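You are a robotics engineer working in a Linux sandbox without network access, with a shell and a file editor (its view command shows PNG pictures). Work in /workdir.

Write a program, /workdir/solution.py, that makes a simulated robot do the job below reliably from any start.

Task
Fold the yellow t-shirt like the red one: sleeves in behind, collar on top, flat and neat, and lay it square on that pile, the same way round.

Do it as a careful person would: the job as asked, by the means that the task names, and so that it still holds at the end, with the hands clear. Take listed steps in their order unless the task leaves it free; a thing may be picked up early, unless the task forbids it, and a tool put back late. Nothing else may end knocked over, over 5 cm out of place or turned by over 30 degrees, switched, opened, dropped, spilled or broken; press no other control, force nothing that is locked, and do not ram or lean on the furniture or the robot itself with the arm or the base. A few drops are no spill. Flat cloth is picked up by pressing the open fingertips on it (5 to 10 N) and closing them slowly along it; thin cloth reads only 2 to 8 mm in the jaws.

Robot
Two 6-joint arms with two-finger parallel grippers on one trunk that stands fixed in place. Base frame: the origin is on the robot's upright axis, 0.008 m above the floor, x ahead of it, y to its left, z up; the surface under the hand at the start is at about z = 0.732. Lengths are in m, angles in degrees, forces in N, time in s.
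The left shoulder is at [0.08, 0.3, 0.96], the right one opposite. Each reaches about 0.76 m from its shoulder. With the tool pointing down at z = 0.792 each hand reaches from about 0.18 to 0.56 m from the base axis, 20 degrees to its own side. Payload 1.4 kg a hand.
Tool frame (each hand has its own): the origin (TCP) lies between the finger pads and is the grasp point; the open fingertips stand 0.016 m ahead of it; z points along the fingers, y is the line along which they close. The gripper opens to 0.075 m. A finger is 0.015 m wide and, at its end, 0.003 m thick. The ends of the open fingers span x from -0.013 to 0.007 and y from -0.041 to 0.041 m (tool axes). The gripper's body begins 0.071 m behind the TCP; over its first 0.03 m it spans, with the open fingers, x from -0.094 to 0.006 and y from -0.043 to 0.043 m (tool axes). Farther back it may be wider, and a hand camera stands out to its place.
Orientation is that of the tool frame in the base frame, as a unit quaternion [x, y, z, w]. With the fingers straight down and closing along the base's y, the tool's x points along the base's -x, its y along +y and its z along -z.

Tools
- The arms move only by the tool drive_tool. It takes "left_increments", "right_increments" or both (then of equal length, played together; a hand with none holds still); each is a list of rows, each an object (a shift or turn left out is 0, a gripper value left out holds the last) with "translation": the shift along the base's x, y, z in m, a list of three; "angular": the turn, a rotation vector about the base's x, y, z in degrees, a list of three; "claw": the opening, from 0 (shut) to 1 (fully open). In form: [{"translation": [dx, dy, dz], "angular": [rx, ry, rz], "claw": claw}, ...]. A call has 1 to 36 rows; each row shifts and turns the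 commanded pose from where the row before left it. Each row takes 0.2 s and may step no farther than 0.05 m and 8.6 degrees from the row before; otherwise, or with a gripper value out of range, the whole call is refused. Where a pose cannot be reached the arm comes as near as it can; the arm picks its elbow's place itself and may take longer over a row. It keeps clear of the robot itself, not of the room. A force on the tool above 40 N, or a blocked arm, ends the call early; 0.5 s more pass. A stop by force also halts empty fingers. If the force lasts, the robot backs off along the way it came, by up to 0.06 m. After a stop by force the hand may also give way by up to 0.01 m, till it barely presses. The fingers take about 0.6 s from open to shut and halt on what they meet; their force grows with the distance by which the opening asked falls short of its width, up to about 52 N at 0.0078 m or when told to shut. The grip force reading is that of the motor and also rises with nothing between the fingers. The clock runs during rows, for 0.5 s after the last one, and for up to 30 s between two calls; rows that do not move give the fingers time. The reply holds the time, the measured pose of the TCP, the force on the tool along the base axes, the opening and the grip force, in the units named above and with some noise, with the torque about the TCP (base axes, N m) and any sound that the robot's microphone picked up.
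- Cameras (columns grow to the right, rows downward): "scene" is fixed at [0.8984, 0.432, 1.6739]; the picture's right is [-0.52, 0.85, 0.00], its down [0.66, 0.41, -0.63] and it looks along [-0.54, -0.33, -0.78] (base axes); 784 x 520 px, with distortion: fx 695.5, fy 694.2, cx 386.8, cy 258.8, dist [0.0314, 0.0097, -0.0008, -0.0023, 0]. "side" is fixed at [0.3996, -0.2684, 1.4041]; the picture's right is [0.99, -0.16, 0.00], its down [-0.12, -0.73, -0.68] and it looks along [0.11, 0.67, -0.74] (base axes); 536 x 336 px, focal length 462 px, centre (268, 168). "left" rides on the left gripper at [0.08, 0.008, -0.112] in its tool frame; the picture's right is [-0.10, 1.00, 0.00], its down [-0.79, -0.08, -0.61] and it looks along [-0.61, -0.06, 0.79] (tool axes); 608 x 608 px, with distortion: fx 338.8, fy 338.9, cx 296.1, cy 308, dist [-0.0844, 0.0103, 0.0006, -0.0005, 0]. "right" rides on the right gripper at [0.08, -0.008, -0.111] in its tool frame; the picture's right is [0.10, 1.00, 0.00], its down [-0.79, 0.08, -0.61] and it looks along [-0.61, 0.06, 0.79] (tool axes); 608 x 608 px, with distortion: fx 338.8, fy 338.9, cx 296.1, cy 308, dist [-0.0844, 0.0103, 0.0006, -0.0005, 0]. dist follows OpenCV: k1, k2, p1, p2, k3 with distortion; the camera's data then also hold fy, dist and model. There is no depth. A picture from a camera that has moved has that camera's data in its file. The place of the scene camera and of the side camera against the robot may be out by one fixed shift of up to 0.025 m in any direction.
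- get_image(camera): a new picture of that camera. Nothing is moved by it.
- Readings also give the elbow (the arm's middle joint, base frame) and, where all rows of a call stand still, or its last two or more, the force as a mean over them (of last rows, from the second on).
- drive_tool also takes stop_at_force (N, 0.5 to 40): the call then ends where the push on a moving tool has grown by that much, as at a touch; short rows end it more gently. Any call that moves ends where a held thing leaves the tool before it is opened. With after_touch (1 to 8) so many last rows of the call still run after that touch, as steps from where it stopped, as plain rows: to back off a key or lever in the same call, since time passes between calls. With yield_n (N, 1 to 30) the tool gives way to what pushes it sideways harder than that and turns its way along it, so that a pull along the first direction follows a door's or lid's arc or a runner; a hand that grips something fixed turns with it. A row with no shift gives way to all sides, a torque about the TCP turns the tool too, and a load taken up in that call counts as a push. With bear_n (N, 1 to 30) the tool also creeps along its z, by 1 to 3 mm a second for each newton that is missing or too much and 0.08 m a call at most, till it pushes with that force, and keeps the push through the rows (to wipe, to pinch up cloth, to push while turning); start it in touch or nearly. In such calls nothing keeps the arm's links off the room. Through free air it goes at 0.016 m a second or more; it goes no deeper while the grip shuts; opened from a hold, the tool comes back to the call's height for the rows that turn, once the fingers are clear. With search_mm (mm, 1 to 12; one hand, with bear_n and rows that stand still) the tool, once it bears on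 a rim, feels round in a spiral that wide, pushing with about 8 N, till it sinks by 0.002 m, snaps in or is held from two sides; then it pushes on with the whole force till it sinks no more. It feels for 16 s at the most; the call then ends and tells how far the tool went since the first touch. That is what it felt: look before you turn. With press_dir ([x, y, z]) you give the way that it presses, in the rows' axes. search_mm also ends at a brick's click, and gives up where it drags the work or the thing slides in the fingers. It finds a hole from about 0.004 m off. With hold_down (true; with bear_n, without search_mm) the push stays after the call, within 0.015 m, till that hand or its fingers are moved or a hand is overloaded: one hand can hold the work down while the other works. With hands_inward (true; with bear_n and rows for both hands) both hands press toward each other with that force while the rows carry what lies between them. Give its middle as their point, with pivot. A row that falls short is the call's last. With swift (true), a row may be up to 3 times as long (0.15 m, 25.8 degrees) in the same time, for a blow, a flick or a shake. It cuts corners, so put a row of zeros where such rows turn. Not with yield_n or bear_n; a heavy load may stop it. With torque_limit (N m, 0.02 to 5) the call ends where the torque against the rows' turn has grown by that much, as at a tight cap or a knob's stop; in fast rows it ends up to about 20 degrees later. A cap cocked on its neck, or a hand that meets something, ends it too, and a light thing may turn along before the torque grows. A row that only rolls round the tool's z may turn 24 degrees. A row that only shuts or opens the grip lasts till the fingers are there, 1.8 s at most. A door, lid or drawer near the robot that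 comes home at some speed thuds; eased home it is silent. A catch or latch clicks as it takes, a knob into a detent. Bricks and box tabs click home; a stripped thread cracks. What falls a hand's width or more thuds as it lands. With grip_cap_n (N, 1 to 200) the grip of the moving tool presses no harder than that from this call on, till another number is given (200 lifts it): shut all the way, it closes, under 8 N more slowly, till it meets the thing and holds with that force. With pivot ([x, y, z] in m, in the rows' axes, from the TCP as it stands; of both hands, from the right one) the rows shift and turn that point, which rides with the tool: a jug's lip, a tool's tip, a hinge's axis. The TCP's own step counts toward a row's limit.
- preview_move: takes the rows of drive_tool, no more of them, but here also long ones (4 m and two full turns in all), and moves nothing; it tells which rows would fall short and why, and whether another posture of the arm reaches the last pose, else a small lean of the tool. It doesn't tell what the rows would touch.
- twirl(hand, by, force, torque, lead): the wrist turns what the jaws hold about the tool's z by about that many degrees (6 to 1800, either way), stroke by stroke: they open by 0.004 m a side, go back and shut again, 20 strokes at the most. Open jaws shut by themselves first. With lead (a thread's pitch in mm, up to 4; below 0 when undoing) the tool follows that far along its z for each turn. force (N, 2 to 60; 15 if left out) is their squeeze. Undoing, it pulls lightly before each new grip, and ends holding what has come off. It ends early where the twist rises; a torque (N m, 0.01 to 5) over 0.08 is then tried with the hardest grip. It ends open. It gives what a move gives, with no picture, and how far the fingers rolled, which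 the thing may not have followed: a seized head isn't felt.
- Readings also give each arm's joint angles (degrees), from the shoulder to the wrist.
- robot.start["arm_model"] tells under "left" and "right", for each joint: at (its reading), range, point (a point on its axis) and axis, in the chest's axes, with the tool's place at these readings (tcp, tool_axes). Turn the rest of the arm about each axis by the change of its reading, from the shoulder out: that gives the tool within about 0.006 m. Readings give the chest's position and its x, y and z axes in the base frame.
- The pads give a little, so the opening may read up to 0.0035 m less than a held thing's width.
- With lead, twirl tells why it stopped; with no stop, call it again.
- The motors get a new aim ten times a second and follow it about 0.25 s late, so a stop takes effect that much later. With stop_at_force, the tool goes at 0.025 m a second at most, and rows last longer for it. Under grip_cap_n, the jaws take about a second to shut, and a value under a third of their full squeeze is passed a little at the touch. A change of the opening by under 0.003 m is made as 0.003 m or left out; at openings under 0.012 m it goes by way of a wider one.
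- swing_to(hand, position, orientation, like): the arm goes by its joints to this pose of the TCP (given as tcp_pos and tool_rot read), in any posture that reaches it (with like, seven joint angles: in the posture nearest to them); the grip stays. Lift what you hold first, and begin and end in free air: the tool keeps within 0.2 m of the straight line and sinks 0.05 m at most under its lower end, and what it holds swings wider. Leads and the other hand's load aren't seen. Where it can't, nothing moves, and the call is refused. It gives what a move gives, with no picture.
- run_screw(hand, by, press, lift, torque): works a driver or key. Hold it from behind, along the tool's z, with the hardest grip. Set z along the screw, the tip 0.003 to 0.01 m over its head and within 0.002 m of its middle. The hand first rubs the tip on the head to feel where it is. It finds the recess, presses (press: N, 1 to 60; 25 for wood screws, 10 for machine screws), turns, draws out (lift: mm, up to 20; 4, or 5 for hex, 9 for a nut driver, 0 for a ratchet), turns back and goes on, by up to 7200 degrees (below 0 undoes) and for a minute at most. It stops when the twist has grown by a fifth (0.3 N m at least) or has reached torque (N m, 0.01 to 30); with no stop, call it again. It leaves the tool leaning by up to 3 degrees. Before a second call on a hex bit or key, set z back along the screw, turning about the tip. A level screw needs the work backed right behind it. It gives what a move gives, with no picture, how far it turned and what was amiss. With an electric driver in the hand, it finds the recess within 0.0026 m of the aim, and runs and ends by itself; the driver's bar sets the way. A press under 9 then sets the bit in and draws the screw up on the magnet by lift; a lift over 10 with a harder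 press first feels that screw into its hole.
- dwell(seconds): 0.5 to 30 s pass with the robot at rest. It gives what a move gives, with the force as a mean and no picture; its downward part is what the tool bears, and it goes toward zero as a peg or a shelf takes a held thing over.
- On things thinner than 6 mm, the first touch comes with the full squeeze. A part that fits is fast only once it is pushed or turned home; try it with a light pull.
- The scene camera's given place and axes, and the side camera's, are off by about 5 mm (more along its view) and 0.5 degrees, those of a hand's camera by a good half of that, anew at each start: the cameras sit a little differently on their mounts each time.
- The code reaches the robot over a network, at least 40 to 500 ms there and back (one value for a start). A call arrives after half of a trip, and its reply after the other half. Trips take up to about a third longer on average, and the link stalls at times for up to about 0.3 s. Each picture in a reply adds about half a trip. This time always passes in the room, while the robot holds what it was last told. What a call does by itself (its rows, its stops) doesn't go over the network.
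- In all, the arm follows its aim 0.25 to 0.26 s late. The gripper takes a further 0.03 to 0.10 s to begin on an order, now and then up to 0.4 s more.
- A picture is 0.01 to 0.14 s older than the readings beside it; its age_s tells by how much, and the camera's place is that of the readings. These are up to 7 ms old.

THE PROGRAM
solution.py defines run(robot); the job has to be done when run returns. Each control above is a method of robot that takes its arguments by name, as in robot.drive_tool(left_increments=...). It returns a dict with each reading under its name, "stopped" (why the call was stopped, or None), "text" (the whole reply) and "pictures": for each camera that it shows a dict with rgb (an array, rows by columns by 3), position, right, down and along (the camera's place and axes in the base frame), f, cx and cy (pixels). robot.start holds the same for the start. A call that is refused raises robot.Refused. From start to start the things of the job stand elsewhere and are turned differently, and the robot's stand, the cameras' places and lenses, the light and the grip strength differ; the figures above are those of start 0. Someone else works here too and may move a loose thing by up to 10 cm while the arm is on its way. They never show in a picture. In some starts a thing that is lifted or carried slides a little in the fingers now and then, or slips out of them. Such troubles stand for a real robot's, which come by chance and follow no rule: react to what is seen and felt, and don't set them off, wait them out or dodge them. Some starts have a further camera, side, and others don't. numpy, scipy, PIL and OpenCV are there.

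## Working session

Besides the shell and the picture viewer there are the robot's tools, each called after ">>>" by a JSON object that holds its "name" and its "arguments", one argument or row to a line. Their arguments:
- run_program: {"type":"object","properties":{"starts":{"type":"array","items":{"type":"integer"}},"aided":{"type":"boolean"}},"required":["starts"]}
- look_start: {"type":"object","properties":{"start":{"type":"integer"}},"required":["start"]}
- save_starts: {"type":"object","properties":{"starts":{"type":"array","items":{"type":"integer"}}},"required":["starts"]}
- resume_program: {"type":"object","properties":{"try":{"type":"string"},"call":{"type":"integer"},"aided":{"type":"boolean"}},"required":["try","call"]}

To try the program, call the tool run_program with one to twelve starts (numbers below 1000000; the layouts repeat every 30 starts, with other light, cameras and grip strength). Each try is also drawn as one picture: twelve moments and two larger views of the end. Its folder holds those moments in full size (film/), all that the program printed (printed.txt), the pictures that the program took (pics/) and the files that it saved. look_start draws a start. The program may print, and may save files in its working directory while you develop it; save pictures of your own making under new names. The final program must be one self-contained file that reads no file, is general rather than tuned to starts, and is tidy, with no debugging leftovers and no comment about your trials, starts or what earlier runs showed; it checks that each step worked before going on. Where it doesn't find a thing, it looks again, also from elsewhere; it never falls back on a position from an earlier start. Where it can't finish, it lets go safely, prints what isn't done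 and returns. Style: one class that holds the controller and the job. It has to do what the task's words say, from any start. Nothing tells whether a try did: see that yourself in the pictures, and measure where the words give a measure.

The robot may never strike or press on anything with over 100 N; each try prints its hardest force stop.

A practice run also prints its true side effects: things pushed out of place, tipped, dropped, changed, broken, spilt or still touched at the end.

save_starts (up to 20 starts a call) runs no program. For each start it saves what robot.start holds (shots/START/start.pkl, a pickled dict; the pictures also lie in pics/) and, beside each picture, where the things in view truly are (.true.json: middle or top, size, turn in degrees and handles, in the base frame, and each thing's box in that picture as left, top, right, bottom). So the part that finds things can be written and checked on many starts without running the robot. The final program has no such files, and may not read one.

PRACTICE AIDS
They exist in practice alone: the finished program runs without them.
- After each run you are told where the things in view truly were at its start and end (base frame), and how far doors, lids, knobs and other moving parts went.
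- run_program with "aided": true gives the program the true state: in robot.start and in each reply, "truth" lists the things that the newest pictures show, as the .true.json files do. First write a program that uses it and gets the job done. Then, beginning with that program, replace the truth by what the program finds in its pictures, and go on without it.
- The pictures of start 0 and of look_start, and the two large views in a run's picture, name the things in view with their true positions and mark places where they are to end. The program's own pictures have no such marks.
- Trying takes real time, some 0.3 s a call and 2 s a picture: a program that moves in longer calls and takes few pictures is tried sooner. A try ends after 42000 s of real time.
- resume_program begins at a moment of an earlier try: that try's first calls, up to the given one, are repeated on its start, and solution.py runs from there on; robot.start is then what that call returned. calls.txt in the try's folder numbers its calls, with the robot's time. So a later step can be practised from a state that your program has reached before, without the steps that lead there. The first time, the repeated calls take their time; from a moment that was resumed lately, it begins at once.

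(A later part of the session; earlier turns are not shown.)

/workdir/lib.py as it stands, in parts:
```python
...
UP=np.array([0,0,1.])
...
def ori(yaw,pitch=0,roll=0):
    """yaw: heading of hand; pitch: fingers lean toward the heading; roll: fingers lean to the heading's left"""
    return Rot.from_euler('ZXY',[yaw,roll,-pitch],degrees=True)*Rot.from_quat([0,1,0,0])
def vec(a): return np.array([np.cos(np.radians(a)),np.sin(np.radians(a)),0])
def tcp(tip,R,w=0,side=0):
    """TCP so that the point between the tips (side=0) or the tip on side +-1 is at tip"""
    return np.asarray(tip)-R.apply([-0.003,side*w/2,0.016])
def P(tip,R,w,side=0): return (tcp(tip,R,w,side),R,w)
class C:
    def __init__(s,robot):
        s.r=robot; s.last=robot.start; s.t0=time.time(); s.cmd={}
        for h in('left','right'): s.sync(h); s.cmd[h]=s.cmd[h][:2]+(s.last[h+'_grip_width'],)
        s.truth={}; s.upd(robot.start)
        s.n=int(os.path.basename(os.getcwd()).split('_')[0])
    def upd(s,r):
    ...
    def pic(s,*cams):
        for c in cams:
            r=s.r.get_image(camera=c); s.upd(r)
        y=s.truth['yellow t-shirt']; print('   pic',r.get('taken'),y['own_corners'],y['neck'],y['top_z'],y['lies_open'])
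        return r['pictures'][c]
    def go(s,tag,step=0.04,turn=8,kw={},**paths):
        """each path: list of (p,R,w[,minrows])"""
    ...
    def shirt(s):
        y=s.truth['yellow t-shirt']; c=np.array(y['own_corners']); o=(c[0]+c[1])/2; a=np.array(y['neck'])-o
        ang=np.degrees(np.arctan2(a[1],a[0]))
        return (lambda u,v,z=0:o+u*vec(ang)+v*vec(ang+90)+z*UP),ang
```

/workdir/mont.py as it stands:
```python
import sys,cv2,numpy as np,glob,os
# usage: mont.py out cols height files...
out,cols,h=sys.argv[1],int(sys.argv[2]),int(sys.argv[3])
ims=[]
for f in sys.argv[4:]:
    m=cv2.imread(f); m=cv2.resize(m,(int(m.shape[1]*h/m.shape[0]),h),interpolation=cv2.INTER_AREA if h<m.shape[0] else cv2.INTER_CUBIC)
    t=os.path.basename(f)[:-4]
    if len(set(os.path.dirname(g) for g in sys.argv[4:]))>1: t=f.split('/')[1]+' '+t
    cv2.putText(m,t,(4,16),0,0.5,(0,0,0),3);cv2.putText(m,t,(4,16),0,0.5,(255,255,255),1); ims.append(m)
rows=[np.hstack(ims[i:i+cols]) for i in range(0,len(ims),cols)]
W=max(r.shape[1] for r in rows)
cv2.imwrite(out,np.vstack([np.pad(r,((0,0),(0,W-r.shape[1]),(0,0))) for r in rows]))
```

```bash
cd /workdir && python3 mont.py pics/m.png 4 330 $(for s in 44 74 104; do R=runs/005_start$s; echo $R/pics/007_right.png $R/pics/013_right.png $R/pics/016_right.png $R/pics/017_scene.png; done)
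```

```text
(no output)
```

View /workdir/pics/m.png

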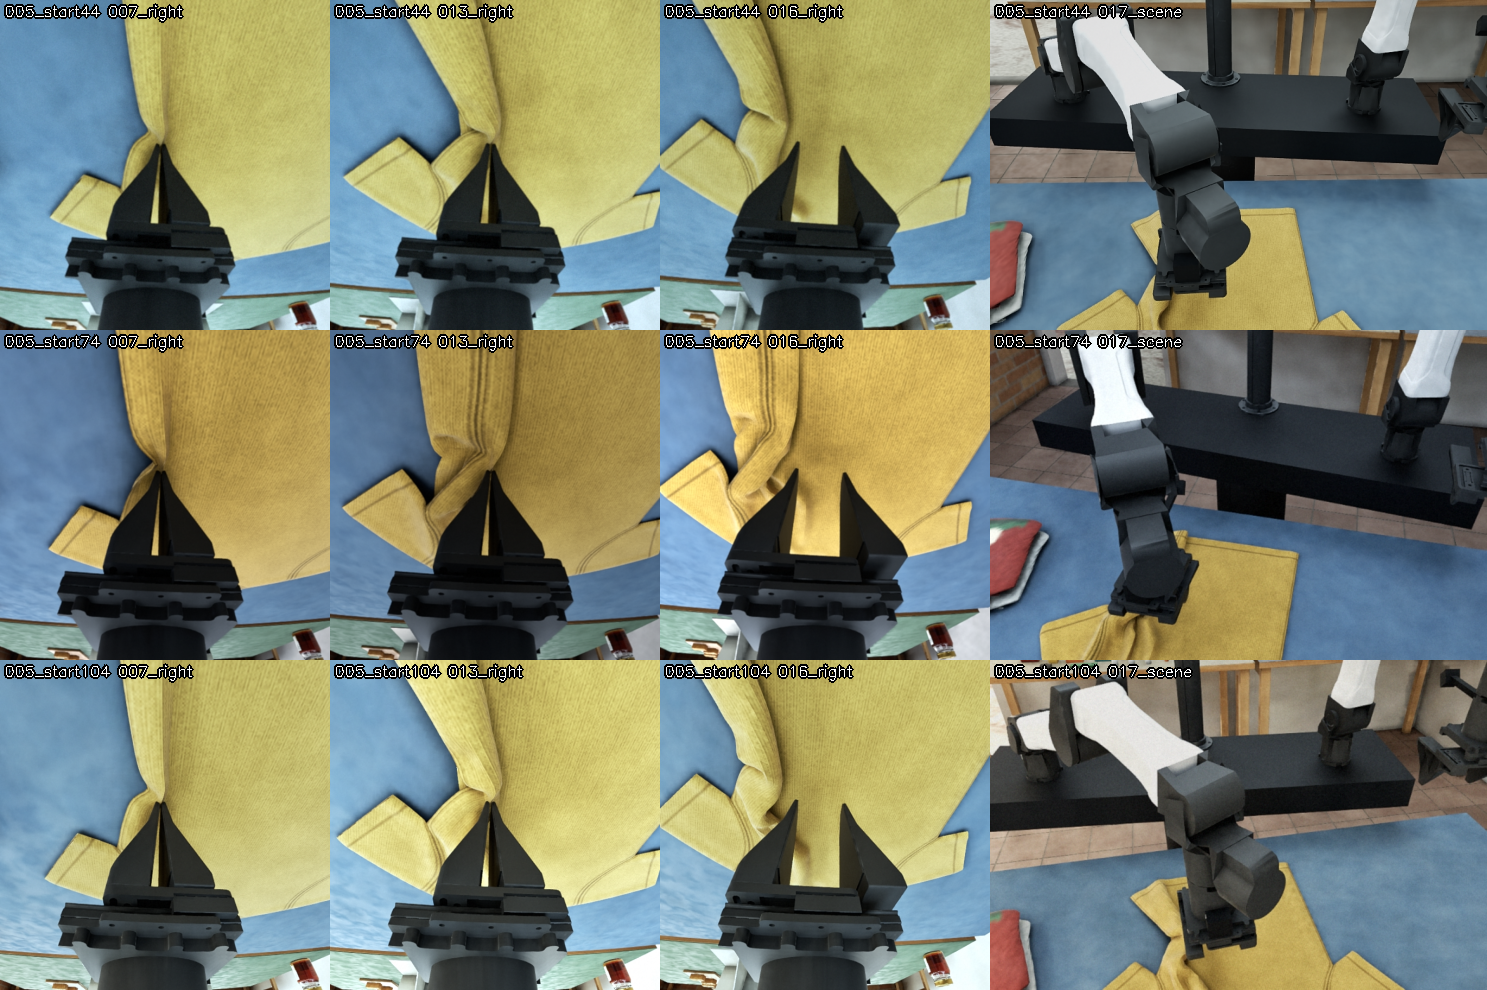

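```bash
cd /workdir && sed -i "s/s.n=int(os.path.basename(os.getcwd()).split('_')\[0\])/s.n=int(__import__('re').findall(r'start(\\\\d+)',os.getcwd())[0])/" lib.py && grep -n "s.n=" lib.py && cat >> lib.py <<'E'
def arc(a,b,o0,o1,h,n=10,zend=0.012,z0=0):
    o0=np.array(o0,float);o1=np.array(o1,float)
    return [P(a+(b-a)*(1-np.cos(np.pi*t))/2+UP*(h*np.sin(np.pi*t)+zend*t+z0*(1-t)),ori(*(o0+(o1-o0)*t)),0) for t in np.linspace(0,1,n+1)[1:]]
def straddle(c,G,press=0.010):
    """G: hand->(inner tip point, ori tuple, w, side of inner finger)"""
    c.go('over',**{h:[P(p+0.06*UP,ori(*o),w,sd),P(p+0.015*UP,ori(*o),w,sd)] for h,(p,o,w,sd) in G.items()})
    c.go('press',**{h:[P(p-press*UP,ori(*o),w,sd)+(2,)] for h,(p,o,w,sd) in G.items()})
    c.pic(*G)
    def cl(p,o,w,sd):
        R=ori(*o); q=p-press*UP
        return [(tcp(q,R,w*0.6,sd),R,w),(tcp(q,R,-0.004,sd),R,0.008,4),(tcp(q,R,0,sd),R,0,1)]
    c.go('close',**{h:cl(*g) for h,g in G.items()})
    c.pic(*G)
def survey(c):
    c.go('survey',left=[(np.array([0.27,0.2,1.08]),ori(-25,18),0.075)],right=[(np.array([0.27,-0.16,1.08]),ori(25,18),0.075)])
    c.pic('left','right','scene')
def release(c,hs,d,w=0.03):
    pa={}
    for h in hs:
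        p,R,_=c.cmd[h]; back=-R.apply([0,0,1])
        pa[h]=[(p+0.008*d[h],R,w,2),(p+0.03*d[h]+0.012*UP,R,w,2),(p+0.03*d[h]+0.02*UP+0.06*back,R,w)]
    c.go('open',**pa)
E
cat > exp.py <<'E'
def run(robot):
    c=C(robot); S,ang=c.shirt(); e=c.n//30; print('exp',e)
    c.go('park',left=[(np.array([0.3,0.3,0.92]),ori(0),0.075)],right=[(np.array([0.4,-0.25,0.88]),ori(0,10),0.075)])
    F=-0.17
    def cuff(t,depth=0.02):
        return 0.215+0.09*t+depth*0.47,-0.19-0.048*t+depth*0.88
    if e in (0,1):
        u=0.03; w=0.03; roll=(45,25)[e]; R=ori(ang,0,roll)
        c.go('over',right=[P(S(u,-0.17,0.05),R,w,-1),P(S(u,-0.17,0.012),R,w,-1)])
        c.go('press',right=[P(S(u,-0.17,-0.008),R,w,-1)+(3,)])
        c.go('slide',right=[P(S(u,-0.125,-0.008),R,w,-1)+(6,)])
        c.pic('right')
        c.go('close',right=[P(S(u,-0.125,-0.004),R,0,-1)+(3,)])
        c.pic('right')
        c.go('arc',right=arc(S(u,-0.125),S(u,F+0.125),(ang,0,roll),(ang,10,-20),0.04,8)); c.pic('right')
        release(c,['right'],{'right':vec(ang+90)})
    elif e in (2,3,4,5,6,7):
        u,v=cuff((0.5,0.8,0.2,0.5,0.8,0.65)[e-2])
        G={'right':(S(u,v),(ang-25,25,0),0.04,1)}
        A={'right':arc(S(u,v),S(u,F-v),(ang-25,25,0),(ang+25,42,0),(F/2-v)*(0.6 if e==7 else 0.9))}
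        d={'right':vec(ang+115)}
        if e>=5:
            u,v=0.018,-0.132
            G['left']=(S(u,v),(ang-45,20,0),0.045,1)
            A['left']=arc(S(u,v),S(u,F-v),(ang-45,20,0),(ang+15,0,0),(F/2-v)*0.9)
            d['left']=vec(ang+110)
        straddle(c,G)
        c.go('arc1',**{h:a[:5] for h,a in A.items()}); c.pic(*G,'scene')
        c.go('arc2',**{h:a[5:] for h,a in A.items()}); c.pic(*G)
        release(c,G,d)
    else:
        w=(0.075,0.0,0.075,0.075)[e-8]; u=0.2; pr=(0.01,0.01,0.01,0.018)[e-8]
        sh,da=((np.array([-0.03,0.12,0]),0),(np.array([-0.03,0.12,0]),0),(np.array([-0.03,0.03,0]),-20),(np.array([-0.03,0.1,0]),15))[e-8]
        def pose(h,t,z):
            sg=1 if h=='left' else -1
            a=ang+da*t
            return P(S(u,0,z)+sh*t+sg*0.1*vec(a+90),ori(a-sg*30,32),w)
        H=('left','right')
        c.go('over',**{h:[pose(h,0,0.06),pose(h,0,0.015)] for h in H})
        c.go('press',**{h:[pose(h,0,-pr)+(2,)] for h in H})
        c.go('slide',**{h:[pose(h,t,-pr) for t in np.linspace(0.1,1,10)] for h in H}); c.pic('scene')
        c.go('up',**{h:[pose(h,1,0.05)+(3,)] for h in H})
    survey(c)
E
cat lib.py exp.py > solution.py
```

```text
23:        s.n=int(__import__('re').findall(r'start(\d+)',os.getcwd())[0])
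```

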